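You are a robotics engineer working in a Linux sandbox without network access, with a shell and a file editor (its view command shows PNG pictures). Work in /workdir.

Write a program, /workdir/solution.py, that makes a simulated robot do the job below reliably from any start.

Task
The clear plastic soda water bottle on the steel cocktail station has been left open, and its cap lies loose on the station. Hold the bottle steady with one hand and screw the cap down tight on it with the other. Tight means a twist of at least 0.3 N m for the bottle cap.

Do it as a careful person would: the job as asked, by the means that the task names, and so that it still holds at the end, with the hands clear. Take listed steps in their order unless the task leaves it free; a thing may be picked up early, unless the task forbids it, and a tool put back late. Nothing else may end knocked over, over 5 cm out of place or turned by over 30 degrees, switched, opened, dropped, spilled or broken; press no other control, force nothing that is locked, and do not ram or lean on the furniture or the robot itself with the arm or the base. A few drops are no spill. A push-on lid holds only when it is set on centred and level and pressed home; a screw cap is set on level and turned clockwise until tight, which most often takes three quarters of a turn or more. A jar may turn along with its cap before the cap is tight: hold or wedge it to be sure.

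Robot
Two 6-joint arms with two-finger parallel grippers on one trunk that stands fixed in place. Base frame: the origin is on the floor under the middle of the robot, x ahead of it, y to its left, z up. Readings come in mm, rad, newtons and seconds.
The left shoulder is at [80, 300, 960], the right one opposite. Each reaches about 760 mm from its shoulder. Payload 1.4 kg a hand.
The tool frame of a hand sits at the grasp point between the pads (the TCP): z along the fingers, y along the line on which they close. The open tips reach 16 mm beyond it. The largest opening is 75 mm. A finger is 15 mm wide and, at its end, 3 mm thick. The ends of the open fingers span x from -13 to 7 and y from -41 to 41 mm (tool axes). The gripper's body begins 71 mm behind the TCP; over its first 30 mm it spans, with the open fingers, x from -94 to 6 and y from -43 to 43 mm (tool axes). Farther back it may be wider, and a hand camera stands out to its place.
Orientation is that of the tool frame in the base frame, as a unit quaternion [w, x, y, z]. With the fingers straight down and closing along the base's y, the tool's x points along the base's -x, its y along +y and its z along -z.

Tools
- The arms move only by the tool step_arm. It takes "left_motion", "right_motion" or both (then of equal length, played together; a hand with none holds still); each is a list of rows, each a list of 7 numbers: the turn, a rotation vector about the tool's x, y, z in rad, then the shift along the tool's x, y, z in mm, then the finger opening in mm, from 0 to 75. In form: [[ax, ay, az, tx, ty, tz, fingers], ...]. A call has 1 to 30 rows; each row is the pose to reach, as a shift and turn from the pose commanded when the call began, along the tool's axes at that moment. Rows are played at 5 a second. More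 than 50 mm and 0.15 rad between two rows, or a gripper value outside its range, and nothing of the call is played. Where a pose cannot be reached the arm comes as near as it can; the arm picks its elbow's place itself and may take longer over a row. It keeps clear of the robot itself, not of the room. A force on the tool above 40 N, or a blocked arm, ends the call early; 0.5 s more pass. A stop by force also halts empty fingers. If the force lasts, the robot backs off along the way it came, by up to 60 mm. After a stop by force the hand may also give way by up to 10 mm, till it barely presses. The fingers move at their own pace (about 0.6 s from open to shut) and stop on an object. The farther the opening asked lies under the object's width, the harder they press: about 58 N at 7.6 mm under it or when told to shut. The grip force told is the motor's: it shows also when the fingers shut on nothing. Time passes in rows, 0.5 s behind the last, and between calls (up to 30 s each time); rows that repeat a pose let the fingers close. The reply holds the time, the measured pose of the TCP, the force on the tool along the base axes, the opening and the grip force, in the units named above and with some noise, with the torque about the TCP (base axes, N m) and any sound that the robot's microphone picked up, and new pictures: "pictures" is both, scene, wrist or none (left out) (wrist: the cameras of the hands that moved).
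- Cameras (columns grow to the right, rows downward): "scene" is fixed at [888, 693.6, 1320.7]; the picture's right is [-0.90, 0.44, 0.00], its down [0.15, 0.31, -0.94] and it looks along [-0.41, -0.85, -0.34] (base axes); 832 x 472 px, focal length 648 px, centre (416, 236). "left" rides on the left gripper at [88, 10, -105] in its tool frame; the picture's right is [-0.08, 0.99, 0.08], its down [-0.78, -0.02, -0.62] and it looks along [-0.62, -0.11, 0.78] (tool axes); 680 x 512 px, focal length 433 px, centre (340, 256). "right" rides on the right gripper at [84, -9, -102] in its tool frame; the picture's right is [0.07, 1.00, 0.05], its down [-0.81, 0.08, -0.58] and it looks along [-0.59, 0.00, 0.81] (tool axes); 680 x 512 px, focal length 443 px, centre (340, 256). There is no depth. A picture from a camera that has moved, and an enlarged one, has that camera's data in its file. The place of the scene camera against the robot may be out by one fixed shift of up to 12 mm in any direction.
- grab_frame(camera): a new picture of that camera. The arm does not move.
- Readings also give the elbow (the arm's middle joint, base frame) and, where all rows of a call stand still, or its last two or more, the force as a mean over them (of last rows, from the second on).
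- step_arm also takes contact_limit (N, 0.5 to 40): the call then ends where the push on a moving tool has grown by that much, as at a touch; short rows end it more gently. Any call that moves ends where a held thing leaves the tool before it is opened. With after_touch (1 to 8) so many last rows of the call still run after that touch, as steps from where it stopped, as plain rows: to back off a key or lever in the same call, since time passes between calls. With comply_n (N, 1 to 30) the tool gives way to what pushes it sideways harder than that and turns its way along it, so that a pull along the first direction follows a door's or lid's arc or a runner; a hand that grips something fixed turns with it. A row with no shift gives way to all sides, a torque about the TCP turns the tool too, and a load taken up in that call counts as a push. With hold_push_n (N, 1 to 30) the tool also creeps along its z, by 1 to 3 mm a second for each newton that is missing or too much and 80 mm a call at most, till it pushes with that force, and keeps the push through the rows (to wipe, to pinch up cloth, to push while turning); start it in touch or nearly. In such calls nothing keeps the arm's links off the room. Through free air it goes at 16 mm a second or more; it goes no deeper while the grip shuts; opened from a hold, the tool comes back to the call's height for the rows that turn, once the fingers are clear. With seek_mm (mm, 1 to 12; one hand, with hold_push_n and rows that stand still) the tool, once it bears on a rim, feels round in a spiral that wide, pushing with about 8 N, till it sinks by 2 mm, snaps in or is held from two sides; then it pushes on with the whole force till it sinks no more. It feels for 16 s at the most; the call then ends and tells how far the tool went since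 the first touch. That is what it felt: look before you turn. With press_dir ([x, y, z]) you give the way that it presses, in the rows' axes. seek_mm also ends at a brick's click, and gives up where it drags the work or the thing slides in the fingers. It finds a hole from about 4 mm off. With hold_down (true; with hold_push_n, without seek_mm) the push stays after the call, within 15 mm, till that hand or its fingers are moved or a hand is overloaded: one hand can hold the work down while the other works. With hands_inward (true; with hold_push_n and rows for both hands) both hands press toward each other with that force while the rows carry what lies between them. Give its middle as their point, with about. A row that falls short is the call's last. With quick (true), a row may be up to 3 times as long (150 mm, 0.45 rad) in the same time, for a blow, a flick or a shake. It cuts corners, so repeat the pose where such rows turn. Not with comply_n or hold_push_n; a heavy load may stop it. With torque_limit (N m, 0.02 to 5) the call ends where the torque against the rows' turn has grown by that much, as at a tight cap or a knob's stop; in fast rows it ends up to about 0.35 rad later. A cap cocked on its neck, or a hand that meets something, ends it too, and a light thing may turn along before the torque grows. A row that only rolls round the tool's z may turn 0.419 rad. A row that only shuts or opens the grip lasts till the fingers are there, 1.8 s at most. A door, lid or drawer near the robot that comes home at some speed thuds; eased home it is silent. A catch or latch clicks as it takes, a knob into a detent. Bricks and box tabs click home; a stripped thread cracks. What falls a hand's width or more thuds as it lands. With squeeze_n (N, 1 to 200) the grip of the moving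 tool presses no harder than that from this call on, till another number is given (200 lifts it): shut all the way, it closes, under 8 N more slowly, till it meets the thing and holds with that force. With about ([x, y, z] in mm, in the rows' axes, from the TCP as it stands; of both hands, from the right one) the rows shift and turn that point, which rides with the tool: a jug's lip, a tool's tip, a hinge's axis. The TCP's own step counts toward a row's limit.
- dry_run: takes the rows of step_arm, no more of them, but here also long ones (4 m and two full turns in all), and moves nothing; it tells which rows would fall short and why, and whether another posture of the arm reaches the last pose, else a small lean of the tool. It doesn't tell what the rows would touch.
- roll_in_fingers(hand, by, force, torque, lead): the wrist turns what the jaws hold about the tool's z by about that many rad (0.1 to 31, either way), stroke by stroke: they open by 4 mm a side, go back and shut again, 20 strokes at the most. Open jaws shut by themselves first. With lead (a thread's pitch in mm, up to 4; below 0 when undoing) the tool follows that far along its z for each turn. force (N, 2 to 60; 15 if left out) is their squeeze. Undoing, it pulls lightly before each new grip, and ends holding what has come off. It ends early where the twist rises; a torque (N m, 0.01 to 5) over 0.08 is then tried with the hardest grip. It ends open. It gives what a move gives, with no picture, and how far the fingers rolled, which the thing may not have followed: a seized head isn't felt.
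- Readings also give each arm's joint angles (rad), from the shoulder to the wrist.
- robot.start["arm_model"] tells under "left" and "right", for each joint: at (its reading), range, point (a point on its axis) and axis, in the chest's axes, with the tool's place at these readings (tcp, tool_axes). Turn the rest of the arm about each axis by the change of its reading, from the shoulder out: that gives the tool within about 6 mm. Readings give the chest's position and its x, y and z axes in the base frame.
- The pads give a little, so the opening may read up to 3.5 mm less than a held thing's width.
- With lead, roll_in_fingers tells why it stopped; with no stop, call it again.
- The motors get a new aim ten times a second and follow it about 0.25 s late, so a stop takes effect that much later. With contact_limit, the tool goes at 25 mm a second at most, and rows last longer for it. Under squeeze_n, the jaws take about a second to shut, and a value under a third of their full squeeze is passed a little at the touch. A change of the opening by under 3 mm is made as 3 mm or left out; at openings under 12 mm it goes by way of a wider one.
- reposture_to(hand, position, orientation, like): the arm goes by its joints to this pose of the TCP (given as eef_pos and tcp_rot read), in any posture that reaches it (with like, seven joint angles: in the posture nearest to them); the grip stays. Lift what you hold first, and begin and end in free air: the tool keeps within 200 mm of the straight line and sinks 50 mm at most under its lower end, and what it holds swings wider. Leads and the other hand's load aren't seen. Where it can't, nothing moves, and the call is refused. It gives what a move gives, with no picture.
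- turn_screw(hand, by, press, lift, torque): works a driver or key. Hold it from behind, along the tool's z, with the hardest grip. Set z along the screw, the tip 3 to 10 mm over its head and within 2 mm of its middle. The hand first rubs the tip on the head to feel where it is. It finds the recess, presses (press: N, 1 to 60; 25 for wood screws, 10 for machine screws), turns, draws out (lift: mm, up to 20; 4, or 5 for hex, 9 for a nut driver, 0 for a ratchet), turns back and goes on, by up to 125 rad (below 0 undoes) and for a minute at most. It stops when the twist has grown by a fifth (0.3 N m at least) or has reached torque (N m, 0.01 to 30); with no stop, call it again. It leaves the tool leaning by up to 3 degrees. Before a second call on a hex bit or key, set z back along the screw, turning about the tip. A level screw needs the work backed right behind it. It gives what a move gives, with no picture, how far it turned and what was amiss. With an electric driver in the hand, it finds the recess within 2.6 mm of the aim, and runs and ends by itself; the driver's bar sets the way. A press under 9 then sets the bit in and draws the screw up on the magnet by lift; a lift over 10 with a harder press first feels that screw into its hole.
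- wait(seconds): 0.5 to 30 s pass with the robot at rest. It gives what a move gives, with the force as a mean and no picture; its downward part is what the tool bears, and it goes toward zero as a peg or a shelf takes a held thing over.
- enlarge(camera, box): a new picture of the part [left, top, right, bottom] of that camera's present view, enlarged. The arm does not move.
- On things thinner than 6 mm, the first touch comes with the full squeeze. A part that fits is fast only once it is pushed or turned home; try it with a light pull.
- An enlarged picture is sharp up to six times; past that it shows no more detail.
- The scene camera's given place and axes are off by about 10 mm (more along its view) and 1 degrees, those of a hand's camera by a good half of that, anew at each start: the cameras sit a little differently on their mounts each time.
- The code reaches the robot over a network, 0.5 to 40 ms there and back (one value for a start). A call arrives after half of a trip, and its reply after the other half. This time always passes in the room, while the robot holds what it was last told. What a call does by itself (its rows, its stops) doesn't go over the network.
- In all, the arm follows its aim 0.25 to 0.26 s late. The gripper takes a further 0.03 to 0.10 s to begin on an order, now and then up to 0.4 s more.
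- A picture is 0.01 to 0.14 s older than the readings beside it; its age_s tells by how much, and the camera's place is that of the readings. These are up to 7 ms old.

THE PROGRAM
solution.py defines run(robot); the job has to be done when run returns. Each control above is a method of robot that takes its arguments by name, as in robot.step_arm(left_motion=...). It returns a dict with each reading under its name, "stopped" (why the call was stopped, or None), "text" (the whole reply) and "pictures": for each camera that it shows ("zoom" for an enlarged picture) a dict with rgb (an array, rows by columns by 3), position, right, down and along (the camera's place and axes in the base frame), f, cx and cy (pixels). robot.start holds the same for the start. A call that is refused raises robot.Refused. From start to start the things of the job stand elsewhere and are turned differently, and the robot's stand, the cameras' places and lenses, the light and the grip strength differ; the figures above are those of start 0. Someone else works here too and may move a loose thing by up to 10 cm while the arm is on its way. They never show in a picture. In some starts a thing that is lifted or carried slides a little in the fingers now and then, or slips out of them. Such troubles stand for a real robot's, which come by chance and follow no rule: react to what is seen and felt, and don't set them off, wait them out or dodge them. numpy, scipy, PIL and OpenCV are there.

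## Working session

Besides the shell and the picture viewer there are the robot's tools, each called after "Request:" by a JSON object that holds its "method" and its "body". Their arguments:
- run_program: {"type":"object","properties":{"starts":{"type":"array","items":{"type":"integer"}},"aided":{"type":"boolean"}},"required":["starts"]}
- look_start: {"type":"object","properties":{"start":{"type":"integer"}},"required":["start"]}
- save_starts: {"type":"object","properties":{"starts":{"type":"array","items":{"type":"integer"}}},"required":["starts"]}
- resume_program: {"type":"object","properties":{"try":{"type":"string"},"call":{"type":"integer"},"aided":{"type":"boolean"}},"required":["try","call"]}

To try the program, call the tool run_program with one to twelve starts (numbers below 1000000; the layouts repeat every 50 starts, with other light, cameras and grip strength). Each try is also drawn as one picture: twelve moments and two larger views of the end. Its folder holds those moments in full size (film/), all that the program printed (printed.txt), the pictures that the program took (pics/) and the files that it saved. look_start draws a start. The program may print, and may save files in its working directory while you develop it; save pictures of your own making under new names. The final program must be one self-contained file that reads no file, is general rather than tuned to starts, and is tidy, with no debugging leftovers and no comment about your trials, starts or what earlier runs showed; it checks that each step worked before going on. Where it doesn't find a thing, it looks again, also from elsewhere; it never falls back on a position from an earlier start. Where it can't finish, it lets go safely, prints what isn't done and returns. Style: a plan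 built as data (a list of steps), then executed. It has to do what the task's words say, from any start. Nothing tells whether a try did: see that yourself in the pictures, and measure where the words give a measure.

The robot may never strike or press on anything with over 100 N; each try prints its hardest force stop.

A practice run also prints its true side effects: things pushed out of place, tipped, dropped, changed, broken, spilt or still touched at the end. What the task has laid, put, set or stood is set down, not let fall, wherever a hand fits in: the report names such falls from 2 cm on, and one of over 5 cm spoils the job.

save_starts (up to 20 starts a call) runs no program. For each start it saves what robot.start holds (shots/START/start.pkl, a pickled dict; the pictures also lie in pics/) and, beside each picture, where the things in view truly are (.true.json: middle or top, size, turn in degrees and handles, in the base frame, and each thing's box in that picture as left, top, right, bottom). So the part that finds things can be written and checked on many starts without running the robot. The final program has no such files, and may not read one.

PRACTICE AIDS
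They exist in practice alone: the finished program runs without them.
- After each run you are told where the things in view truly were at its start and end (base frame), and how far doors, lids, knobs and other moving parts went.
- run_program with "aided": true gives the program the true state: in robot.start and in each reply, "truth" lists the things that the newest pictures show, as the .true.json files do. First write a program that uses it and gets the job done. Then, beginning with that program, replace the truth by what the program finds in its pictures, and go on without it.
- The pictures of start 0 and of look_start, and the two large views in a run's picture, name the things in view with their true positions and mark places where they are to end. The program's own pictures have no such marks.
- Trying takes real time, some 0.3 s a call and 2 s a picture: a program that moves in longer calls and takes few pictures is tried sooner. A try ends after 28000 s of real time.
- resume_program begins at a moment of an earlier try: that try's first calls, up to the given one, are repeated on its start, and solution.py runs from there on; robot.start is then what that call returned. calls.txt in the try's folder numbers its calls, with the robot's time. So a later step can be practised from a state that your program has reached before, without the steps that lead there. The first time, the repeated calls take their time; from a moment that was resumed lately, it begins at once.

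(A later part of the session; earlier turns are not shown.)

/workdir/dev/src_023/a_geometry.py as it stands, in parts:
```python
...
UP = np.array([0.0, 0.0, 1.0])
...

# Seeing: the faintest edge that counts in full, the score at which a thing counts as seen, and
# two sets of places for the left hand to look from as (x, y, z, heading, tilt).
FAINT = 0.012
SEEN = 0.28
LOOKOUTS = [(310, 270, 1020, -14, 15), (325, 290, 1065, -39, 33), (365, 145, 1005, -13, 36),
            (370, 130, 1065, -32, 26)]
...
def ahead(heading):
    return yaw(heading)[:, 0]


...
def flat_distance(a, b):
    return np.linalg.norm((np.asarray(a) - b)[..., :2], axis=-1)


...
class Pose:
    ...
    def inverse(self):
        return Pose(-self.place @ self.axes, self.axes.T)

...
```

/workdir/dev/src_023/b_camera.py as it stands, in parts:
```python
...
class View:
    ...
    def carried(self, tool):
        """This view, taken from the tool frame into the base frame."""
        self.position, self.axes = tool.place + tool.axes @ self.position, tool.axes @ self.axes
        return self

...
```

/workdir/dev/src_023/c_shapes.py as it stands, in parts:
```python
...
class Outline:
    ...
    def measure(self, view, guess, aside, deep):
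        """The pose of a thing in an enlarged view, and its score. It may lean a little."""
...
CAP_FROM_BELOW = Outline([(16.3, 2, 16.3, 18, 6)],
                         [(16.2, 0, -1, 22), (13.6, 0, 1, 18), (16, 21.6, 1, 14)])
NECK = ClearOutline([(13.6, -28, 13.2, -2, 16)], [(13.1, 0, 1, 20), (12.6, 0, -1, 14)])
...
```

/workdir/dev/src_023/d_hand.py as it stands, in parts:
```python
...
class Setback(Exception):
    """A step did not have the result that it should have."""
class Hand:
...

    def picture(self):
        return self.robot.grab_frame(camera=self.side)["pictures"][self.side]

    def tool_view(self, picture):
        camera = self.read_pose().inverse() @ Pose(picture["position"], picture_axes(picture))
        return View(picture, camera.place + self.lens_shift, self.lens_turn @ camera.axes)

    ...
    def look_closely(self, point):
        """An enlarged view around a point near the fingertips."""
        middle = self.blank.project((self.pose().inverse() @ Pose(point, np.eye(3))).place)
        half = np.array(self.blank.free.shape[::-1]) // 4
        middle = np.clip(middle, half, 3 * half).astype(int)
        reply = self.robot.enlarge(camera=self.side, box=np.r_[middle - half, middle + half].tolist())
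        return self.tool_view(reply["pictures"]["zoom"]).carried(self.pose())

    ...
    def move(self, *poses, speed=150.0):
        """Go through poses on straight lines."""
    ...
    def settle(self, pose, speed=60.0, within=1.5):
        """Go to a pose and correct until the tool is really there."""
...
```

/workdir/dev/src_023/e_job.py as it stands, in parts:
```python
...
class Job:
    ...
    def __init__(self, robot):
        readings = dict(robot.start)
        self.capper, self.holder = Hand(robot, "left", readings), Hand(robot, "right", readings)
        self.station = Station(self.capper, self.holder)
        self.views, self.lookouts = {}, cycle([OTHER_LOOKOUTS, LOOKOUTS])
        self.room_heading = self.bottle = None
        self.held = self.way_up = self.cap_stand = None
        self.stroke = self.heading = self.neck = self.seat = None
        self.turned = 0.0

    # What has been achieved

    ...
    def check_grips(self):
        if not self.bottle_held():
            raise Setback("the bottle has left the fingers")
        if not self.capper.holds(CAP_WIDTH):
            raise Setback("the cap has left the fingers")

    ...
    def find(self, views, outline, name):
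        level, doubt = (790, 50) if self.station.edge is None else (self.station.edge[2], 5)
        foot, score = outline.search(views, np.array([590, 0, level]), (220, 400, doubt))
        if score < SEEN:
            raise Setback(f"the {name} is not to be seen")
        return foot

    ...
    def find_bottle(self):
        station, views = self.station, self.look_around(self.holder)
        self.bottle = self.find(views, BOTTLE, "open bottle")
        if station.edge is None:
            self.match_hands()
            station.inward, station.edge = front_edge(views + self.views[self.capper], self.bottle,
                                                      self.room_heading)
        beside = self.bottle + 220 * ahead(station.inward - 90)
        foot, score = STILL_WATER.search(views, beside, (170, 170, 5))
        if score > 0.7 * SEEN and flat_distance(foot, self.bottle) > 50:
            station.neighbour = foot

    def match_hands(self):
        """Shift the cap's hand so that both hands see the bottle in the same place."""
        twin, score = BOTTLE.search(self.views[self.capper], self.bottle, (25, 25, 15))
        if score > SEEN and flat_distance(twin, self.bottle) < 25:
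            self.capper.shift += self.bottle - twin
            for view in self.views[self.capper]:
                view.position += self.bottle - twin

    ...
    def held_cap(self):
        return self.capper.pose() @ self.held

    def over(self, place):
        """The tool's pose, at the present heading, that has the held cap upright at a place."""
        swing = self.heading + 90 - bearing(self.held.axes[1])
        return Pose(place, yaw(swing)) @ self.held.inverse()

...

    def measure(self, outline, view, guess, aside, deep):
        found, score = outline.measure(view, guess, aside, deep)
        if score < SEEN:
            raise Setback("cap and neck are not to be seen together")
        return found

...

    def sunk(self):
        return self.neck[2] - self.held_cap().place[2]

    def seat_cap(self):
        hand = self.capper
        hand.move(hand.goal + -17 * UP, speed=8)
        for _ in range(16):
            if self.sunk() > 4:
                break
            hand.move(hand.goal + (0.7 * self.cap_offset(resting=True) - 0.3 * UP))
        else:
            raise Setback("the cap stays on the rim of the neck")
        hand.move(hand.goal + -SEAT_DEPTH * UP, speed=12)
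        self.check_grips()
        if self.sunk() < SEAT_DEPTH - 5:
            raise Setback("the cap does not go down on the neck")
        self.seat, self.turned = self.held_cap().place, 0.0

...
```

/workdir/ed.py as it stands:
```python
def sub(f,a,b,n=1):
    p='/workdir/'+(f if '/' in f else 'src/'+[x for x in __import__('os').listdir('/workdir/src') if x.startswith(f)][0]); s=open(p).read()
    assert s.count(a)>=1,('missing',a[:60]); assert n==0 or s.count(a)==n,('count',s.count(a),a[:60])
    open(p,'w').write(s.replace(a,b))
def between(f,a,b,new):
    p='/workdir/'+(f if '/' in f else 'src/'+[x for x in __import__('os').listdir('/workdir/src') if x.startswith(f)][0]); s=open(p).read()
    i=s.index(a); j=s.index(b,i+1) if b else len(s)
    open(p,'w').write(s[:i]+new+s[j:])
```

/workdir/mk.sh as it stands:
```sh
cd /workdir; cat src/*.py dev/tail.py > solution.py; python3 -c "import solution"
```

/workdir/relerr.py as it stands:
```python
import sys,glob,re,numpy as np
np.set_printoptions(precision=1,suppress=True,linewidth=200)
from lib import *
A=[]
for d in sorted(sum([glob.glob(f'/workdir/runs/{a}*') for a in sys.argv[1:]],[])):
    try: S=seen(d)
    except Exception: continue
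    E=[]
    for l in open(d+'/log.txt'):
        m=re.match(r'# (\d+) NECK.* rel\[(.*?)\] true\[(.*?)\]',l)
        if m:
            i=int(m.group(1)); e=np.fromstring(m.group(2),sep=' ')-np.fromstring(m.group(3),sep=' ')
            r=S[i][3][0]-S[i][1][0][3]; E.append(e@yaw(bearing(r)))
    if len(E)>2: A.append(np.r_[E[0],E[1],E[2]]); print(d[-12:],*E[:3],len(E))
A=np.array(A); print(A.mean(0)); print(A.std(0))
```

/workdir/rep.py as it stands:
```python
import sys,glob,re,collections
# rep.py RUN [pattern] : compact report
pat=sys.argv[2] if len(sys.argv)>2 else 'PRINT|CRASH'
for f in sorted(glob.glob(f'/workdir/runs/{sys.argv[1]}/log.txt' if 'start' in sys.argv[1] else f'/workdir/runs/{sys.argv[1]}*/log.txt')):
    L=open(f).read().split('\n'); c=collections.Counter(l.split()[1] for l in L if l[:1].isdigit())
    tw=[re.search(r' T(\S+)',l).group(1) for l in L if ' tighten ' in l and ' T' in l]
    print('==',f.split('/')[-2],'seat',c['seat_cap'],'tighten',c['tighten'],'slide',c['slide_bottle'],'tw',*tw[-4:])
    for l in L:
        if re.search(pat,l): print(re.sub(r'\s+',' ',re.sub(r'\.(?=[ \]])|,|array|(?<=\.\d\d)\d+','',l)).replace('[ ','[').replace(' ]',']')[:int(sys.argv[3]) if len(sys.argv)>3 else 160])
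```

```bash
cd /workdir && cat > /tmp/e1.py <<'E'
from ed import *
sub('a_',"""# Seeing: the faintest edge that counts in full, the score at which a thing counts as seen, and
# two sets of places for the left hand to look from as (x, y, z, heading, tilt).
FAINT = 0.012
SEEN = 0.28
""","""# Seeing: the faintest edge that counts in full, the scores at which a thing counts as seen from
# afar and from close by, and places for the left hand to look from as (x, y, z, heading, tilt).
FAINT = 0.012
GLIMPSED, SEEN = 0.2, 0.28
""")
sub('e_',"""        if score < SEEN:
            raise Setback(f"the {name} is not to be seen")""","""        if score < GLIMPSED:
            raise Setback(f"the {name} is not to be seen")""")
sub('e_',"score > 0.7 * SEEN and","score > GLIMPSED and")
sub('e_',"if score > SEEN and flat_distance(twin","if score > GLIMPSED and flat_distance(twin")
between('e_',"    def measure(self, outline, view","    def sunk(self)",'''    def measure(self, outline, guess, aside, deep):
        view = self.capper.look_closely(guess.place + outline.height.mean() * UP)
        found, score = outline.measure(view, guess, aside, deep)
        if score < SEEN:
            raise Setback("cap and neck are not both to be seen")
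        return found

    def measure_neck(self, aside, deep):
        return self.measure(NECK, Pose(self.neck, np.eye(3)), aside, deep).place

    def cap_offset(self, resting=False):
        """Look how far the neck is from under the held cap.

        A cap that rests on the rim tells the neck's height, and with it its distance.
        """
        neck, cap = self.measure_neck(5, 0), self.held_cap().place
        self.neck, ray = np.r_[neck[:2], self.neck[2]], neck - self.capper.eye()
        neck += resting * ray * np.clip(cap[2] - neck[2], -3, 3) / ray[2]
        return (neck - cap) * [1, 1, 0]

    def aim_cap(self):
        """Bring the cap level and centred just over the neck, by what the hand's camera sees.

        The camera tells distance least well, so each new attempt aims a little nearer or farther.
        """
        hand, allowance = self.capper, next(self.allowances) * ahead(self.heading)
        for height, aside, deep in ((24, 24, 24), (18, 7, 6)):
            hand.settle(self.over(self.neck + height * UP), speed=30, within=2)
            cap = self.measure(CAP_FROM_BELOW, self.held_cap(), aside, deep)
            self.held = hand.pose().inverse() @ cap
            self.neck = self.measure_neck(aside, deep)
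        hand.settle(self.over(self.neck + 6 * UP), speed=15, within=2)
        for _ in range(5):
            offset = self.cap_offset() + allowance
            if np.linalg.norm(offset) < 1.2:
                break
            hand.move(hand.goal + 0.7 * offset)
        self.check_grips()

''')
sub('e_',"for _ in range(16):","for _ in range(8):")
sub('e_',"""        self.turned = 0.0

    # What""","""        self.allowances, self.turned = cycle([0, -2, 2]), 0.0

    # What""")
sub('d_',"""    def picture(self):""","""    def eye(self):
        pose = self.pose()
        return pose.place + pose.axes @ self.lens

    def picture(self):""")
sub('d_',"""        reply = self.robot.enlarge(camera=self.side, box=np.r_[middle - half, middle + half].tolist())
        return self.tool_view(reply["pictures"]["zoom"]).carried(self.pose())""","""        box = np.r_[middle - half, middle + half].tolist()
        picture = self.robot.enlarge(camera=self.side, box=box)["pictures"]["zoom"]
        return self.tool_view(picture).carried(self.pose())""")
E
PYTHONPATH=/workdir python3 /tmp/e1.py && sh mk.sh
```

```text
(no output)
```

Request:
{"method": "run_program", "body": {"starts": [213,219,220,300,301,302,303,304,306,308,309,311], "aided": true}}

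```text
start 213: the program ran to its end; ended at 235 s after 156 calls; force stops 0; side effects: none; picture: runs/024_start213/film.png
truly, at the start (base frame, mm): soda water bottle middle [626.0, -51.0, 893.0], turned -89.0 degrees; still water bottle middle [579.0, -275.0, 867.0], turned -116.0 degrees; bottle cap middle [579.0, -275.0, 952.0], turned -116.0 degrees; lime juice bottle middle [562.0, -502.0, 862.0], turned -122.0 degrees; bottle cap middle [562.0, -502.0, 942.0], turned -122.0 degrees; sugar syrup bottle middle [563.0, -612.0, 896.0], turned -113.0 degrees; bottle cap middle [643.0, 57.0, 786.0], turned 137.0 degrees; whisky bottle middle [640.0, -608.0, 905.0], turned 84.0 degrees; bar spoon middle [771.0, -463.0, 951.0], turned 166.0 degrees; rinse tin middle [768.0, -496.0, 863.0], turned 76.0 degrees
truly, at the end (base frame, mm): soda water bottle middle [628.0, -52.0, 893.0], turned -89.0 degrees; bottle cap middle [579.0, -275.0, 952.0], turned -116.0 degrees; still water bottle middle [579.0, -275.0, 867.0], turned -116.0 degrees; bottle cap middle [562.0, -502.0, 942.0], turned -122.0 degrees; bottle cap middle [628.0, -52.0, 1003.0], turned -157.0 degrees; lime juice bottle middle [562.0, -502.0, 862.0], turned -122.0 degrees; sugar syrup bottle middle [563.0, -612.0, 896.0], turned -113.0 degrees
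The cap is screwed on tight.

start 219: the program ran to its end; ended at 223 s after 138 calls; force stops 0; side effects: none; picture: runs/024_start219/film.png
truly, at the start (base frame, mm): soda water bottle middle [654.0, 15.0, 895.0], turned 93.0 degrees; lime juice bottle middle [658.0, -407.0, 865.0], turned -151.0 degrees; still water bottle middle [653.0, -173.0, 869.0], turned -70.0 degrees; bottle cap middle [642.0, 169.0, 788.0], turned 63.0 degrees; whisky bottle middle [743.0, -492.0, 907.0], turned 160.0 degrees; rinse tin middle [802.0, -311.0, 865.0], turned 43.0 degrees; bar spoon middle [823.0, -285.0, 953.0], turned 134.0 degrees; speed pourer middle [743.0, -492.0, 1065.0], turned 160.0 degrees
truly, at the end (base frame, mm): soda water bottle middle [648.0, 17.0, 895.0], turned 95.0 degrees; bottle cap middle [653.0, -173.0, 954.0], turned -70.0 degrees; bottle cap middle [658.0, -407.0, 944.0], turned -151.0 degrees; still water bottle middle [653.0, -173.0, 869.0], turned -70.0 degrees; lime juice bottle middle [658.0, -407.0, 865.0], turned -151.0 degrees; bottle cap middle [648.0, 17.0, 1005.0], turned 96.0 degrees; bottle cap middle [670.0, -501.0, 1011.0], turned -82.0 degrees; sugar syrup bottle middle [670.0, -501.0, 898.0], turned -82.0 degrees
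The cap is screwed on tight.

start 220: the program ran to its end; ended at 240 s after 160 calls; force stops 0; side effects: none; picture: runs/024_start220/film.png
truly, at the start (base frame, mm): soda water bottle middle [608.0, -66.0, 898.0], turned -53.0 degrees; still water bottle middle [601.0, -261.0, 872.0], turned -152.0 degrees; bottle cap middle [601.0, -261.0, 957.0], turned -152.0 degrees; lime juice bottle middle [585.0, -497.0, 867.0], turned -65.0 degrees; bottle cap middle [585.0, -497.0, 947.0], turned -65.0 degrees; bottle cap middle [623.0, 67.0, 791.0], turned 100.0 degrees; sugar syrup bottle middle [585.0, -605.0, 900.0], turned -48.0 degrees; bottle cap middle [585.0, -605.0, 1014.0], turned -48.0 degrees; whisky bottle middle [658.0, -594.0, 910.0], turned 72.0 degrees; bar spoon middle [761.0, -468.0, 956.0], turned -153.0 degrees; speed pourer middle [658.0, -594.0, 1067.0], turned 72.0 degrees; rinse tin middle [780.0, -495.0, 868.0], turned 116.0 degrees
truly, at the end (base frame, mm): soda water bottle middle [608.0, -66.0, 898.0], turned -52.0 degrees; bottle cap middle [601.0, -261.0, 957.0], turned -152.0 degrees; still water bottle middle [601.0, -261.0, 872.0], turned -152.0 degrees; bottle cap middle [608.0, -66.0, 1008.0], turned 155.0 degrees; bottle cap middle [585.0, -497.0, 947.0], turned -65.0 degrees; lime juice bottle middle [585.0, -497.0, 867.0], turned -65.0 degrees; bottle cap middle [585.0, -605.0, 1014.0], turned -48.0 degrees
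The cap is screwed on tight.

start 300: the program ran to its end; ended at 254 s after 174 calls; force stops 0; side effects: none; picture: runs/024_start300/film.png
truly, at the start (base frame, mm): soda water bottle middle [682.0, -74.0, 901.0], turned -1.0 degrees; still water bottle middle [653.0, -226.0, 875.0], turned -111.0 degrees; bottle cap middle [653.0, -226.0, 960.0], turned -111.0 degrees; lime juice bottle middle [672.0, -451.0, 871.0], turned -83.0 degrees; bottle cap middle [672.0, -451.0, 950.0], turned -83.0 degrees; bottle cap middle [659.0, 103.0, 794.0], turned 140.0 degrees; sugar syrup bottle middle [671.0, -572.0, 904.0], turned -46.0 degrees; bottle cap middle [671.0, -572.0, 1017.0], turned -46.0 degrees; whisky bottle middle [746.0, -566.0, 913.0], turned 89.0 degrees
truly, at the end (base frame, mm): soda water bottle middle [681.0, -73.0, 901.0], turned -2.0 degrees; bottle cap middle [653.0, -226.0, 960.0], turned -111.0 degrees; still water bottle middle [653.0, -226.0, 875.0], turned -111.0 degrees; bottle cap middle [672.0, -451.0, 950.0], turned -83.0 degrees; bottle cap middle [681.0, -73.0, 1011.0], turned -165.0 degrees; lime juice bottle middle [672.0, -451.0, 871.0], turned -83.0 degrees
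The cap is screwed on tight.

start 301: the program ran to its end; ended at 237 s after 157 calls; force stops 0; side effects: none; picture: runs/024_start301/film.png
truly, at the start (base frame, mm): soda water bottle middle [619.0, 11.0, 907.0], turned 27.0 degrees; still water bottle middle [651.0, -239.0, 882.0], turned -136.0 degrees; bottle cap middle [651.0, -239.0, 966.0], turned -136.0 degrees; lime juice bottle middle [655.0, -465.0, 877.0], turned -125.0 degrees; bottle cap middle [655.0, -465.0, 956.0], turned -125.0 degrees; bottle cap middle [652.0, 94.0, 801.0], turned 44.0 degrees; sugar syrup bottle middle [671.0, -553.0, 910.0], turned -93.0 degrees; bottle cap middle [671.0, -553.0, 1023.0], turned -93.0 degrees; bar spoon middle [780.0, -460.0, 965.0], turned -158.0 degrees; whisky bottle middle [734.0, -567.0, 920.0], turned 114.0 degrees; rinse tin middle [796.0, -489.0, 877.0], turned 111.0 degrees
truly, at the end (base frame, mm): soda water bottle middle [614.0, 15.0, 907.0], turned 15.0 degrees; bottle cap middle [651.0, -239.0, 966.0], turned -136.0 degrees; still water bottle middle [651.0, -239.0, 882.0], turned -136.0 degrees; bottle cap middle [614.0, 15.0, 1017.0], turned 99.0 degrees; bottle cap middle [655.0, -465.0, 956.0], turned -125.0 degrees; lime juice bottle middle [655.0, -465.0, 877.0], turned -125.0 degrees; bottle cap middle [671.0, -553.0, 1023.0], turned -93.0 degrees
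The cap is screwed on tight.

start 302: the program ran to its end; ended at 239 s after 157 calls; force stops 0; side effects: none; picture: runs/024_start302/film.png
truly, at the start (base frame, mm): soda water bottle middle [611.0, -149.0, 900.0], turned -52.0 degrees; still water bottle middle [597.0, -356.0, 875.0], turned -87.0 degrees; bottle cap middle [597.0, -356.0, 959.0], turned -87.0 degrees; lime juice bottle middle [562.0, -590.0, 870.0], turned -54.0 degrees; rinse tin middle [663.0, -578.0, 870.0], turned 36.0 degrees; bottle cap middle [665.0, -36.0, 794.0], turned 128.0 degrees
truly, at the end (base frame, mm): soda water bottle middle [608.0, -146.0, 900.0], turned -51.0 degrees; bottle cap middle [597.0, -356.0, 959.0], turned -87.0 degrees; bottle cap middle [608.0, -146.0, 1011.0], turned -171.0 degrees; still water bottle middle [597.0, -356.0, 875.0], turned -87.0 degrees; lime juice bottle middle [562.0, -590.0, 870.0], turned -54.0 degrees
The cap is screwed on tight.

start 303: the program ran to its end; ended at 230 s after 150 calls; force stops 0; side effects: none; picture: runs/024_start303/film.png
truly, at the start (base frame, mm): soda water bottle middle [537.0, -51.0, 905.0], turned -23.0 degrees; still water bottle middle [515.0, -289.0, 879.0], turned -118.0 degrees; bottle cap middle [515.0, -289.0, 964.0], turned -118.0 degrees; lime juice bottle middle [528.0, -523.0, 874.0], turned -136.0 degrees; bottle cap middle [528.0, -523.0, 954.0], turned -136.0 degrees; bar spoon middle [603.0, -474.0, 963.0], turned -126.0 degrees; rinse tin middle [632.0, -490.0, 875.0], turned 143.0 degrees; bottle cap middle [556.0, 30.0, 798.0], turned 139.0 degrees; sugar syrup bottle middle [503.0, -625.0, 908.0], turned -100.0 degrees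; bottle cap middle [503.0, -625.0, 1021.0], turned -100.0 degrees; whisky bottle middle [586.0, -633.0, 917.0], turned 141.0 degrees; speed pourer middle [586.0, -633.0, 1075.0], turned 141.0 degrees
truly, at the end (base frame, mm): soda water bottle middle [530.0, -49.0, 905.0], turned -31.0 degrees; bottle cap middle [514.0, -290.0, 964.0], turned -118.0 degrees; still water bottle middle [514.0, -290.0, 879.0], turned -118.0 degrees; bottle cap middle [530.0, -49.0, 1015.0], turned -160.0 degrees; bottle cap middle [528.0, -523.0, 954.0], turned -136.0 degrees; bar spoon middle [603.0, -474.0, 963.0], turned -126.0 degrees; lime juice bottle middle [528.0, -523.0, 874.0], turned -136.0 degrees; bottle cap middle [503.0, -625.0, 1021.0], turned -100.0 degrees; rinse tin middle [632.0, -490.0, 875.0], turned 143.0 degrees; sugar syrup bottle middle [503.0, -625.0, 908.0], turned -100.0 degrees; speed pourer middle [586.0, -633.0, 1075.0], turned 141.0 degrees
The cap is screwed on tight.

start 304: the program ran to its end; ended at 261 s after 176 calls; force stops 0; side effects: none; picture: runs/024_start304/film.png
truly, at the start (base frame, mm): soda water bottle middle [613.0, -132.0, 896.0], turned -52.0 degrees; still water bottle middle [573.0, -335.0, 871.0], turned -158.0 degrees; bottle cap middle [573.0, -335.0, 955.0], turned -158.0 degrees; lime juice bottle middle [532.0, -571.0, 866.0], turned -146.0 degrees; bottle cap middle [532.0, -571.0, 945.0], turned -146.0 degrees; bottle cap middle [637.0, -17.0, 790.0], turned 113.0 degrees; sugar syrup bottle middle [516.0, -668.0, 899.0], turned -110.0 degrees; whisky bottle middle [587.0, -676.0, 909.0], turned 102.0 degrees
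truly, at the end (base frame, mm): soda water bottle middle [610.0, -128.0, 896.0], turned -53.0 degrees; bottle cap middle [573.0, -335.0, 955.0], turned -158.0 degrees; still water bottle middle [573.0, -335.0, 871.0], turned -158.0 degrees; bottle cap middle [610.0, -128.0, 1006.0], turned 167.0 degrees; bottle cap middle [532.0, -571.0, 945.0], turned -146.0 degrees; lime juice bottle middle [532.0, -571.0, 866.0], turned -146.0 degrees
The cap is screwed on tight.

start 306: the program ran to its end; ended at 228 s after 151 calls; force stops 0; side effects: none; picture: runs/024_start306/film.png
truly, at the start (base frame, mm): soda water bottle middle [609.0, -41.0, 888.0], turned -93.0 degrees; still water bottle middle [566.0, -305.0, 862.0], turned -45.0 degrees; bottle cap middle [566.0, -305.0, 947.0], turned -45.0 degrees; bottle cap middle [630.0, 31.0, 781.0], turned 117.0 degrees
truly, at the end (base frame, mm): soda water bottle middle [603.0, -38.0, 888.0], turned -84.0 degrees; bottle cap middle [566.0, -305.0, 947.0], turned -45.0 degrees; still water bottle middle [566.0, -305.0, 862.0], turned -45.0 degrees; bottle cap middle [603.0, -38.0, 998.0], turned 176.0 degrees; bar spoon middle [701.0, -477.0, 946.0], turned 176.0 degrees
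The cap is screwed on tight.

start 308: the program ran to its end; ended at 251 s after 175 calls; force stops 0; side effects: none; picture: runs/024_start308/film.png
truly, at the start (base frame, mm): soda water bottle middle [508.0, -92.0, 907.0], turned -136.0 degrees; still water bottle middle [509.0, -231.0, 881.0], turned -55.0 degrees; bottle cap middle [509.0, -231.0, 966.0], turned -55.0 degrees; bottle cap middle [541.0, 86.0, 800.0], turned 93.0 degrees
truly, at the end (base frame, mm): soda water bottle middle [507.0, -91.0, 907.0], turned -135.0 degrees; bottle cap middle [509.0, -231.0, 966.0], turned -55.0 degrees; still water bottle middle [509.0, -231.0, 881.0], turned -55.0 degrees; bottle cap middle [507.0, -91.0, 1017.0], turned 122.0 degrees; rinse tin middle [646.0, -514.0, 877.0], turned 136.0 degrees
The cap is screwed on tight.

start 309: the program ran to its end; ended at 234 s after 155 calls; force stops 0; side effects: none; picture: runs/024_start309/film.png
truly, at the start (base frame, mm): soda water bottle middle [591.0, -168.0, 896.0], turned -98.0 degrees; still water bottle middle [578.0, -306.0, 871.0], turned -66.0 degrees; bottle cap middle [578.0, -306.0, 955.0], turned -66.0 degrees; lime juice bottle middle [575.0, -539.0, 866.0], turned -66.0 degrees; bottle cap middle [575.0, -539.0, 946.0], turned -66.0 degrees; bottle cap middle [616.0, 30.0, 790.0], turned 142.0 degrees; sugar syrup bottle middle [566.0, -626.0, 899.0], turned -57.0 degrees; rinse tin middle [753.0, -507.0, 866.0], turned 111.0 degrees
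truly, at the end (base frame, mm): soda water bottle middle [589.0, -164.0, 896.0], turned -94.0 degrees; bottle cap middle [578.0, -306.0, 955.0], turned -66.0 degrees; bottle cap middle [589.0, -164.0, 1007.0], turned -155.0 degrees; still water bottle middle [578.0, -306.0, 871.0], turned -66.0 degrees; bottle cap middle [575.0, -539.0, 946.0], turned -66.0 degrees; lime juice bottle middle [575.0, -539.0, 866.0], turned -66.0 degrees
The cap is screwed on tight.

start 311: the program ran to its end; ended at 280 s after 184 calls; force stops 0; side effects: none; picture: runs/024_start311/film.png
truly, at the start (base frame, mm): soda water bottle middle [579.0, -118.0, 896.0], turned 89.0 degrees; still water bottle middle [609.0, -195.0, 870.0], turned -55.0 degrees; bottle cap middle [609.0, -195.0, 955.0], turned -55.0 degrees; bottle cap middle [623.0, 134.0, 789.0], turned 77.0 degrees; rinse tin middle [735.0, -410.0, 866.0], turned 91.0 degrees
truly, at the end (base frame, mm): soda water bottle middle [579.0, -121.0, 896.0], turned 86.0 degrees; bottle cap middle [579.0, -121.0, 1007.0], turned -148.0 degrees; bottle cap middle [609.0, -195.0, 955.0], turned -55.0 degrees; still water bottle middle [609.0, -195.0, 870.0], turned -55.0 degrees; bottle cap middle [616.0, -446.0, 945.0], turned -143.0 degrees; lime juice bottle middle [616.0, -446.0, 865.0], turned -143.0 degrees; bar spoon middle [729.0, -377.0, 954.0], turned -178.0 degrees
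Could not screw the cap tight: the cap has left the fingers.
Could not screw the cap tight: the cap has left the fingers.
Could not screw the cap tight: the left arm stopped: stopped in row 1 (left hand): the held thing left the tool; the commanded pose is now the measured one.
Could not screw the cap tight: the left arm stopped: stopped in row 3 (left hand): the held thing left the tool; the commanded pose is now the measured one.
Could not screw the cap tight: the cap has left the fingers.
Could not screw the cap tight: the cap has left the fingers.
Could not screw the cap tight: the cap has left the fingers.
Could not screw the cap tight: the cap has left the fingers.
Not done: the cap is not on tight.
```

```bash
cd /workdir && python3 relerr.py 024 | tail -14; python3 rep.py 024 XXX; python3 rep.py 024_start311 'tighten|grip_anew|seat_cap|PRINT|#b' 200 | sed -E 's/ rel\[[^]]*\]//; s/ t[0-9]+ p/ p/' | tail -n +5 | cut -c1-150 | awk 'NR<8 || NR>50'
```

```text
024_start213 [-0.9  1.  -2.3] [-1.8  1.  -1.9] [-1.   0.5 -0.9] 5
024_start219 [-2.4  0.3 -0.5] [-2.   0.3 -0.7] [-2.  -0.4 -0.9] 4
024_start220 [-1.6  0.2 -1.5] [-2.4 -0.4 -1.1] [-3.  -0.2 -2. ] 5
024_start300 [-2.6  1.1 -0.6] [-2.8 -0.7 -1.7] [-2.8 -0.6 -1.5] 5
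024_start301 [-2.5  0.3  0. ] [-3.   0.7 -0.4] [-2.2  0.8 -0.6] 6
024_start302 [-3.  -0.6 -2.5] [-2.1 -0.7 -2.1] [-3.  -0.2 -2.2] 6
024_start303 [-5.2  0.1 -2.4] [-2.9  0.2 -1.1] [-3.2 -0.4 -1.2] 4
024_start304 [0.3 0.2 0.3] [ 0.3 -0.1  0.6] [ 0.3 -0.3  0.6] 3
024_start306 [-3.1  2.4 -1.2] [-3.9  2.6 -0.9] [-2.6  2.9 -1. ] 3
024_start308 [-11.7   3.5  -5.7] [-11.5  -1.5  -5.1] [-11.   -2.1  -4.4] 10
024_start309 [-1.4 -0.1 -2. ] [-3.1  0.7 -2.5] [-3.2 -0.3 -2. ] 4
024_start311 [ 2.  -0.6 -1.7] [-2.5 -0.6  1.8] [-0.6  0.3  1.8] 4
[-2.7  0.6 -1.7 -3.1  0.1 -1.3 -2.9 -0.  -1.2]
[3.2 1.2 1.5 2.7 1.  1.6 2.7 1.1 1.5]
== 024_start213 seat 4 tighten 40 slide 13 tw 0.48/-0.42 0.5/-0.49 0.59/-0.51 0.12/-0.07
== 024_start219 seat 2 tighten 42 slide 13 tw 0.58/-0.48 0.58/-0.43 0.72/-0.52 0.11/-0.1
== 024_start220 seat 2 tighten 42 slide 12 tw 0.57/-0.51 0.54/-0.45 0.9/-0.84 0.3/-0.28
== 024_start300 seat 4 tighten 40 slide 23 tw 0.49/-0.41 0.55/-0.48 0.62/-0.5 0.14/-0.22
== 024_start301 seat 2 tighten 42 slide 20 tw 0.46/-0.47 0.52/-0.52 0.65/-0.51 0.07/-0.09
== 024_start302 seat 2 tighten 39 slide 13 tw 0.02/-0.07 0.48/-0.45 0.61/-0.52 0.17/-0.18
== 024_start303 seat 2 tighten 40 slide 24 tw 0.44/-0.34 0.54/-0.43 0.64/-0.59 0.19/-0.16
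== 024_start304 seat 2 tighten 46 slide 15 tw 0.55/-0.34 0.66/-0.43 0.73/-0.6 0.13/-0.08
== 024_start306 seat 2 tighten 41 slide 24 tw 0.58/-0.49 0.52/-0.47 0.71/-0.53 0.1/-0.09
== 024_start308 seat 7 tighten 46 slide 13 tw 0.57/-0.48 0.17/-0.05 0.94/-0.81 0.08/-0.12
== 024_start309 seat 2 tighten 42 slide 14 tw 0.54/-0.5 0.6/-0.43 0.66/-0.59 0.06/0.0
== 024_start311 seat 2 tighten 30 slide 18 tw 0.08/0.01 0.03/-0.11 0.1/0.08 0.0/-0.09
#b take the cap 12 ((20.0) ((-16.64) 80.0)) 0.0s
#b is no way up 4 (12.0 [Pose(place=([599.3 139.1 812.6]) axes=([[-0.2 0.3 0.9]
#b out of reach 43 ((-34.71) (Stand(foot=([576.4 -116.5 779.1]) heading=(31.66)) [(-31.38) (-38.88) (-46.38) (-53.88) (-61.38) (-68.88) (-76.38)])) 0.
75 seat_cap l p[587 -111 1033] e[-0.1 -0.6 0.6] r[0 -0.2 -0.2] o33.8 T0.0/-0.08 B[579 -119 896] y101 t0 C[579 -117 1017] y68 t7 
76 seat_cap l p[588 -112 1026] e[0.4 -1.7 9.1] r[-0.7 -1.1 -0.3] o33.8 T0.07/-0.12 B[580 -119 896] y100 t0 C[580 -119 1011] y68 t8 
77 tighten l p[588 -112 1026] e[0 0.3 4.1] r[0 -0.4 0.3] o33.8 T0.05/-0.1 B[580 -119 896] y100 t0 C[580 -119 1011] y61 t7 
78 tighten l p[588 -112 1026] e[0.1 0.5 4.1] r[-0.3 -0.8 0.2] o33.8 T0.07/-0.1 B[580 -119 896] y100 t0 C[580 -119 1011] y53 t7 
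120 tighten l p[587 -115 1024] e[-0.7 -1 2.2] r[-0.3 0.1 0] o33.2 T0.09/-0.05 B[579 -118 896] y100 t1 C[579 -120 1008] y-93 t1 
121 grip_anew l p[588 -114 1021] e[0 -0.7 -1.1] r[-0.2 0.1 -0] o58.0 B[579 -118 896] y100 t1 C[579 -120 1008] y-93 t1 
122 grip_anew l p[587 -112 1022] e[-1.1 -0.4 -4.3] r[0.4 0.4 -0.5] o58.0 B[579 -118 896] y100 t1 C[579 -120 1008] y-93 t1 
123 grip_anew l p[588 -112 1024] e[-0.6 -0.5 -1.9] r[0.2 0 -0.2] o58.0 B[579 -118 896] y100 t1 C[579 -120 1008] y-93 t1 
124 grip_anew l p[588 -112 1026] e[-0.4 0 -0.4] r[0.1 -0 0.1] o58.0 B[579 -118 896] y100 t1 C[579 -120 1008] y-93 t1 
125 grip_anew l p[590 -111 1031] e[2.2 0.1 4.7] r[-0.8 -0.6 0.7] o0.0 B[579 -118 896] y100 t1 C[579 -120 1008] y-92 t1 stopped in row 1 (left hand): t
# PRINT Could not screw the cap tight: the left arm stopped: stopped in row 1 (left hand): the held thing left the tool; the commanded pose is now the
127 grip_anew l p[591 -111 1031] e[0.4 0.5 0.3] r[0 0 0] o57.7 B[579 -118 896] y100 t1 C[579 -120 1008] y-92 t1 
128 grip_anew l p[587 -112 1024] e[-1.6 -0.2 -2.2] r[0 0.2 0.1] o57.7 B[579 -118 896] y100 t1 C[579 -120 1008] y-92 t1 
129 grip_anew l p[588 -110 1024] e[0.2 1.4 -2.1] r[0.1 0.3 0.2] o57.7 B[579 -118 896] y100 t1 C[579 -120 1008] y-92 t1 
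130 grip_anew l p[588 -112 1029] e[0.1 -0.8 3.3] r[-0.2 -0.2 -0.2] o57.7 B[579 -118 896] y100 t1 C[579 -120 1008] y-92 t1 
131 grip_anew l p[589 -111 1027] e[0.4 0.6 0.9] r[0 -0.2 -0.1] o57.7 B[579 -118 896] y100 t1 C[579 -120 1008] y-92 t1 
132 grip_anew l p[589 -112 1026] e[0.5 -0.6 -0.2] r[-0.2 -0.2 -0.2] o29.4 B[579 -118 896] y100 t1 C[579 -119 1008] y-92 t1 
133 tighten l p[593 -111 1029] e[4.8 0.6 7.4] r[-1.1 -1.5 0.4] o0.0 T0.02/-0.08 B[579 -118 896] y100 t1 C[579 -120 1008] y-93 t1 stopped in row 3 (lef
# PRINT Could not screw the cap tight: the left arm stopped: stopped in row 3 (left hand): the held thing left the tool; the commanded pose is now the
135 grip_anew l p[593 -112 1029] e[-0.3 -0.4 -0.2] r[-0 0 0] o58.0 B[579 -118 896] y100 t1 C[579 -120 1008] y-93 t1 
136 grip_anew l p[587 -112 1020] e[-1.6 -0.3 -5.6] r[0.4 0.5 -0.6] o58.0 B[579 -118 896] y100 t1 C[579 -120 1008] y-93 t1 
137 grip_anew l p[588 -111 1025] e[-0.3 0.7 -0.9] r[0.3 -0 0.2] o58.0 B[579 -118 896] y100 t1 C[579 -120 1008] y-93 t1 
138 grip_anew l p[587 -112 1025] e[-1.6 -0.9 -0.8] r[-0.1 0 0.1] o33.2 B[579 -118 896] y100 t1 C[579 -119 1008] y-93 t1 
139 tighten l p[589 -112 1025] e[0.6 -0.1 2.5] r[-0.2 -0.2 0.6] o33.2 T0.03/-0.14 B[579 -118 896] y99 t1 C[580 -120 1008] y-100 t1 
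140 tighten l p[589 -112 1024] e[0.3 0.2 2] r[-0.3 -0.3 0.5] o33.2 T0.03/-0.03 B[579 -118 896] y100 t1 C[579 -119 1008] y-108 t1 
141 tighten l p[588 -112 1024] e[0.1 0.3 2.1] r[-0.3 -0.2 0.3] o33.2 T0.08/0.01 B[579 -118 896] y100 t1 C[579 -119 1008] y-115 t1 
142 tighten l p[588 -113 1024] e[0.3 -0.3 1.8] r[-0.5 -0.3 0.2] o33.2 T0.03/-0.11 B[579 -118 896] y100 t1 C[580 -120 1008] y-123 t1 
143 tighten l p[588 -114 1024] e[0.5 -0.4 1.5] r[-0.3 0 -0.1] o33.2 T0.1/0.08 B[579 -118 896] y99 t1 C[580 -120 1008] y-131 t1 
144 tighten l p[588 -114 1024] e[0.4 -0.7 1.8] r[-0.4 0.1 0.3] o33.2 T0.0/-0.09 B[579 -119 896] y99 t1 C[580 -120 1007] y-138 t1 
145 grip_anew l p[587 -115 1024] e[-0.4 -1.3 2.3] r[-0.4 0.1 0.2] o58.3 B[579 -119 896] y99 t1 C[580 -120 1007] y-138 t1 
146 grip_anew l p[587 -112 1022] e[-1.3 -0.6 -4.4] r[0.3 0.6 -0.2] o58.3 B[579 -119 896] y99 t1 C[580 -120 1007] y-138 t1 
147 grip_anew l p[589 -111 1024] e[0.5 0.6 -1.9] r[-0 0.1 0.1] o58.3 B[579 -119 896] y99 t1 C[580 -120 1007] y-138 t1 
148 grip_anew l p[588 -112 1025] e[-0.5 -0.3 -1.1] r[0 0.1 0.1] o58.3 B[579 -119 896] y99 t1 C[580 -120 1007] y-138 t1 
149 grip_anew l p[588 -112 1030] e[-0.2 -0.3 4.3] r[-0.5 -0.5 0.2] o0.0 B[580 -119 896] y99 t1 C[579 -122 1008] y-137 t1 
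# PRINT Could not screw the cap tight: the cap has left the fingers.
150 grip_anew l p[588 -112 1030] e[-0.5 -0.7 4.4] r[-0.5 -0.5 0.2] o58.0 B[580 -119 896] y99 t1 C[579 -122 1008] y-137 t1 
151 grip_anew l p[588 -112 1030] e[-0.5 -0.7 4.4] r[-0.5 -0.5 0.2] o58.0 B[580 -119 896] y99 t1 C[579 -122 1008] y-137 t1 
152 grip_anew l p[589 -111 1028] e[0.4 0.4 1.8] r[-0.1 -0.2 -0] o58.0 B[580 -119 896] y99 t1 C[579 -122 1008] y-137 t1 
153 grip_anew l p[591 -112 1029] e[2.5 -0.6 2.9] r[-0.4 -0.6 -0.1] o0.0 B[579 -119 896] y99 t1 C[579 -122 1008] y-135 t1 
# PRINT Could not screw the cap tight: the cap has left the fingers.
154 grip_anew l p[591 -111 1028] e[2.4 0.2 2] r[-0.3 -0.5 -0.1] o58.0 B[579 -119 896] y99 t1 C[579 -122 1008] y-135 t1 
155 grip_anew l p[591 -111 1028] e[2.4 0.2 2] r[-0.3 -0.5 -0.1] o58.0 B[579 -119 896] y99 t1 C[579 -122 1008] y-135 t1 
156 grip_anew l p[587 -112 1024] e[-0.8 0 -2] r[0.3 0.4 -0.3] o58.0 B[579 -119 896] y99 t1 C[579 -121 1008] y-135 t1 
157 grip_anew l p[587 -112 1024] e[-1 0.1 -2] r[0.2 0.1 0] o58.0 B[579 -119 896] y99 t1 C[579 -121 1008] y-135 t1 
158 grip_anew l p[588 -111 1024] e[-0.7 0.4 -2.1] r[0.2 0.2 0.1] o58.0 B[579 -119 896] y99 t1 C[579 -121 1008] y-135 t1 
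159 grip_anew l p[589 -111 1027] e[0.4 0.3 1.3] r[0 -0.1 0.1] o58.0 B[579 -119 896] y99 t1 C[579 -121 1008] y-135 t1 
160 grip_anew l p[589 -112 1030] e[1 -0.2 3.8] r[-0.4 -0.4 0.2] o0.0 B[579 -119 896] y99 t1 C[578 -121 1008] y-135 t1 
# PRINT Could not screw the cap tight: the cap has left the fingers.
161 grip_anew l p[589 -112 1030] e[1.2 0 3.7] r[-0.4 -0.4 0.1] o58.0 B[579 -119 896] y99 t1 C[579 -121 1008] y-136 t1 
162 grip_anew l p[589 -112 1030] e[1.2 0 3.7] r[-0.4 -0.4 0.1] o58.0 B[579 -119 896] y99 t1 C[579 -121 1008] y-136 t1 
163 grip_anew l p[588 -112 1027] e[-0.4 -0.6 1.1] r[0.1 0 0] o58.0 B[579 -119 896] y99 t1 C[579 -121 1008] y-136 t1 
164 grip_anew l p[589 -113 1029] e[0.8 -1.1 3] r[-0.3 -0.6 0.1] o0.0 B[579 -119 896] y99 t1 C[579 -120 1008] y-135 t1 
# PRINT Could not screw the cap tight: the cap has left the fingers.
# PRINT Not done: the cap is not on tight.
```

View /workdir/runs/024_start311/film.png

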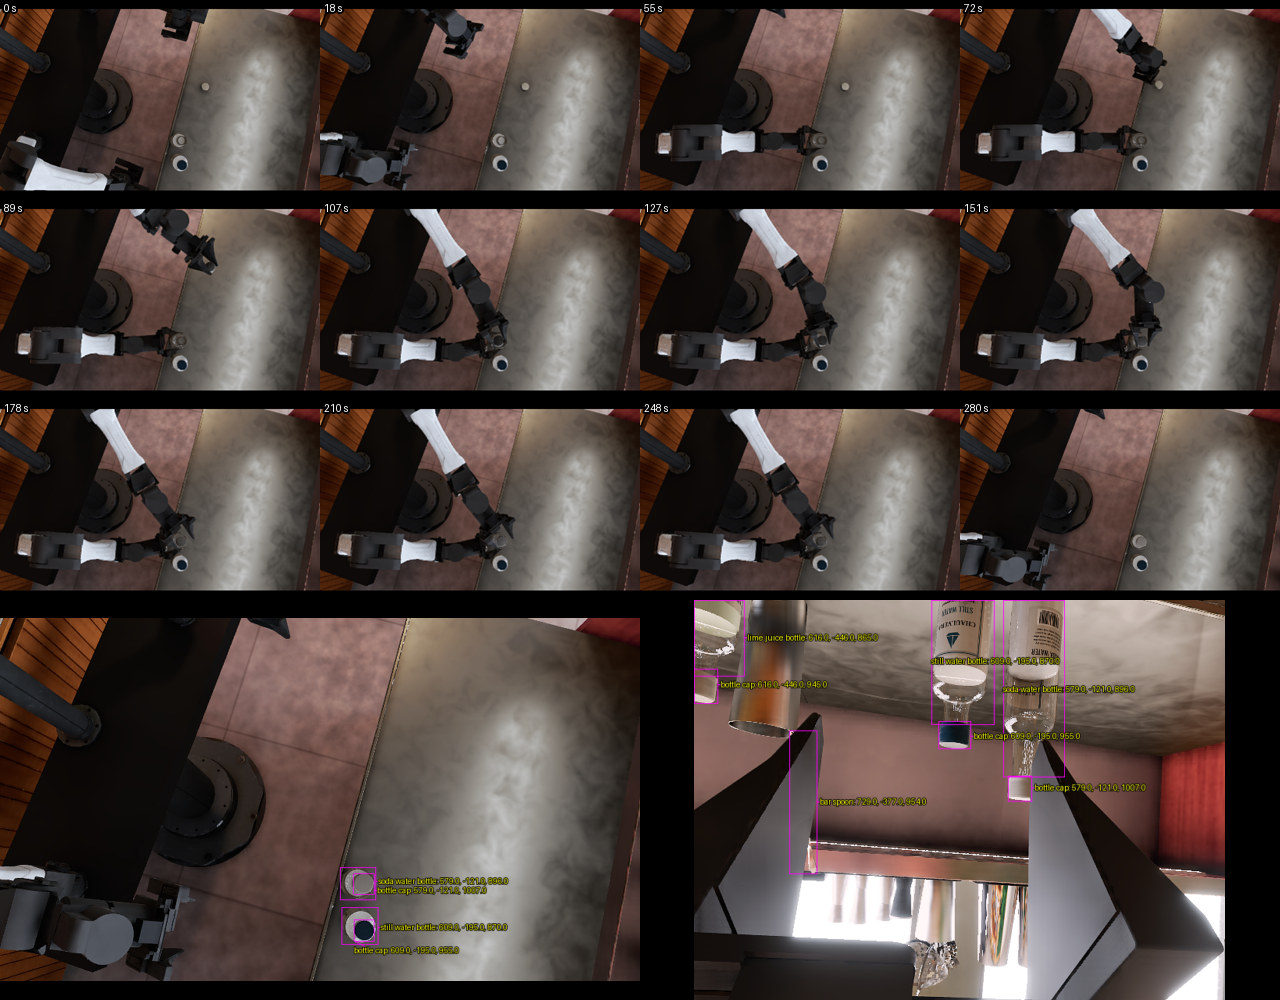

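```bash
cd /workdir && python3 rep.py 024_start311 'CAP_F|NECK|grip_cap|lift_cap|carry_cap' 200 | sed -E 's/ t[0-9]+ p/ p/' | cut -c1-150; python3 rep.py 024_start308 'CAP_F|NECK|seat_cap|lift_cap|carry_cap|# cal' 200 | sed -E 's/ t[0-9]+ p/ p/' | cut -c1-170
```

```text
== 024_start311 seat 2 tighten 30 slide 18 tw 0.08/0.01 0.03/-0.11 0.1/0.08 0.0/-0.09
35 grip_cap l p[591 152 825] e[0.1 -0 0] r[0.1 -0.2 0.1] o58.0 B[579 -117 896] y89 t0 C[623 134 789] y77 t0 
36 grip_cap l p[625 142 806] e[0.1 0.1 -1.2] r[0 -0.2 0.1] o58.0 B[579 -117 896] y89 t0 C[623 134 789] y77 t0 
37 grip_cap l p[625 143 795] e[-0.1 0.8 -0.1] r[0.1 0.2 0.1] o58.0 B[579 -117 896] y89 t0 C[623 134 789] y77 t0 
38 grip_cap l p[624 142 793] e[-0.5 0.4 -2] r[0.1 -0 0.1] o36.6 B[579 -117 896] y89 t0 C[623 135 789] y77 t0 
47 grip_cap l p[565 149 816] e[-1.1 -0.2 -1.9] r[0.3 0.2 0] o58.0 B[579 -117 896] y89 t0 C[595 135 789] y91 t0 
48 grip_cap l p[597 140 797] e[-1.8 0.7 -2.2] r[0.3 0.7 0.2] o58.0 B[579 -117 896] y89 t0 C[595 135 789] y91 t0 
49 grip_cap l p[599 139 799] e[-0.3 -0 -0.7] r[-0.1 -0.1 -0.1] o58.0 B[579 -117 896] y89 t0 C[595 135 789] y91 t0 
50 grip_cap l p[598 139 787] e[-1 0.3 -0.8] r[-0 0 -0.1] o58.0 B[579 -117 896] y89 t0 C[595 135 789] y91 t0 
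51 grip_cap l p[599 139 788] e[0.1 -0.3 0] r[-0.1 -0.2 0] o34.4 B[579 -117 896] y89 t0 C[594 133 789] y92 t0 
52 lift_cap l p[599 141 1049] e[-0.7 1.8 -3.3] r[0 -0.1 -0.1] o33.8 B[579 -117 896] y89 t0 C[592 133 1046] y96 t5 
61 carry_cap l p[574 -118 1057] e[-1.1 -2 -3.6] r[0.4 0.2 0.2] o33.8 B[580 -119 896] y100 t0 C[569 -122 1041] y68 t10 
# 10 CAP_F lean[-1.5 -1.2] s0.31 moved[-3.7 3.9 -12.2]
# 11 NECK lean[0.3 0.3] s0.61 moved[9.6 6.7 1.5] rel[13.1 3.2 -9.2] true[12 5 -7.5] t0/10
# 12 CAP_F lean[-3.7 1.7] s0.32 moved[2.5 -2.9 -3.8]
# 13 NECK lean[-0.8 0.9] s0.53 moved[-0.6 0.3 0.2] rel[-3.2 3.4 -13.7] true[-1 2 -15.5] t0/10
# 14 NECK lean[-0.5 0.9] s0.52 moved[-0.5 -0.4 -0.4] rel[-1.2 -0.3 -6.7] true[-1 -1 -8.5] t0/7
# 15 NECK lean[-0.9 1.1] s0.59 moved[-0.7 -0.6 0] rel[-0.5 -0.5 -4.8] true[0 -2 -6.5] t0/7
== 024_start308 seat 7 tighten 46 slide 13 tw 0.57/-0.48 0.17/-0.05 0.94/-0.81 0.08/-0.12
# cal right [2.4 0.9 -1.2] [10.1 3.5 -2] lens [77.9 -6.2 -102.1] room -0.8
# cal left [-0.6 -3.6 2.2] [-2.5 12.3 -0.1] lens [73.2 9.1 -93.9] room -2.7
53 lift_cap l p[517 101 1065] e[1.4 2.2 -2.6] r[0.1 0 -0] o34.0 B[508 -92 907] y-136 t0 C[509 93 1058] y102 t5 
61 carry_cap l p[508 -92 1068] e[0 0.9 -3.7] r[0.1 0.3 0.2] o34.0 B[508 -92 907] y-125 t0 C[504 -99 1058] y76 t4 
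# 10 CAP_F lean[-1.6 -2.8] s0.39 moved[4.8 -5.5 -3.7]
# 11 NECK lean[-0.6 1] s0.62 moved[0.6 12.8 3.1] rel[-4.1 18.9 -16.2] true[3 9 -10.5] t0/7
# 12 CAP_F lean[-1.2 1.7] s0.35 moved[1.3 4.2 -1.2]
# 13 NECK lean[-0.5 1.3] s0.65 moved[1.7 2.8 0.2] rel[-0.6 -1.5 -15.6] true[9 -8 -10.5] t0/8
# 14 NECK lean[-0.8 0.9] s0.66 moved[-1.8 -1.8 0.1] rel[-1.5 -2.1 -5.9] true[8 -8 -1.5] t0/6
# 15 NECK lean[-1.1 0.8] s0.66 moved[-0.6 -0.7 -0.3] rel[-1.4 -1.7 -6.3] true[8 -8 -1.5] t0/6
# 16 NECK lean[-0.9 0.8] s0.67 moved[0 0 -0.3] rel[-0.2 -0.1 -5.7] true[9 -6 -1.5] t0/6
75 seat_cap l p[505 -80 1048] e[1.4 -1.6 14] r[-1.3 -1.6 -0.1] o34.0 rel[2.2 -2.3 3.2] T-0.07/-0.07 B[508 -92 907] y-125 t0 C[501 -88 1035] y75 t8 
# 17 NECK lean[-1.1 0.6] s0.67 moved[0.1 -0.5 -1.3] rel[-2.1 1.8 -4.5] true[7 -4 0.5] t0/8
77 seat_cap l p[508 -82 1049] e[1 -0.9 14.6] r[-1.4 -1.7 -0.1] o34.0 rel[5 -4 3.5] T-0.04/-0.09 B[508 -93 907] y-125 t0 C[503 -90 1035] y75 t8 
# 18 NECK lean[-1.6 0.8] s0.65 moved[0.4 -0.3 -1.4] rel[-4.6 3.7 -4.9] true[5 -3 0.5] t0/8
79 seat_cap l p[510 -84 1048] e[1.4 -0.8 14.1] r[-1.4 -1.7 0.1] o34.0 rel[6.4 -5.1 2.7] T-0.03/-0.1 B[508 -93 907] y-125 t0 C[506 -92 1034] y75 t8 
# 19 NECK lean[-2.5 1] s0.49 moved[-0 -0.7 -1.4] rel[-6.5 4.4 -4.1] true[2 -1 1.5] t0/8
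81 seat_cap l p[510 -84 1048] e[1.6 -0.4 14.4] r[-1.4 -1.8 0.1] o34.0 rel[6.6 -4.9 2.7] T-0.04/-0.13 B[508 -93 907] y-125 t0 C[506 -92 1034] y75 t8 
# 20 NECK lean[-0.8 -0.3] s0.46 moved[0.2 -0.4 -1.2] rel[-6.3 4.5 -4] true[2 -1 1.5] t0/8
83 seat_cap l p[511 -85 1043] e[2.6 -0.1 9.4] r[-0.8 -1.2 0.2] o34.0 rel[7.1 -4.8 -2.7] T-0.02/-0.09 B[508 -93 907] y-125 t0 C[507 -92 1029] y75 t7 
# 21 NECK lean[-1.1 -0.5] s0.31 moved[0.9 -2 -5.4] rel[-6.2 2.8 -2.8] true[1 -1 6.5] t0/7
85 seat_cap l p[511 -85 1037] e[2.9 1.5 4.4] r[-0.4 -0.7 0.2] o34.0 rel[6.2 -2.8 -8.1] T-0.04/-0.11 B[508 -92 907] y-124 t0 C[507 -92 1023] y75 t7 
86 seat_cap l p[511 -86 1035] e[3.5 0.9 16.9] r[-1.2 -1.7 0.5] o34.0 rel[7.1 -3.7 -10.4] T0.04/-0.03 B[508 -93 907] y-124 t0 C[508 -93 1021] y76 t7 
```

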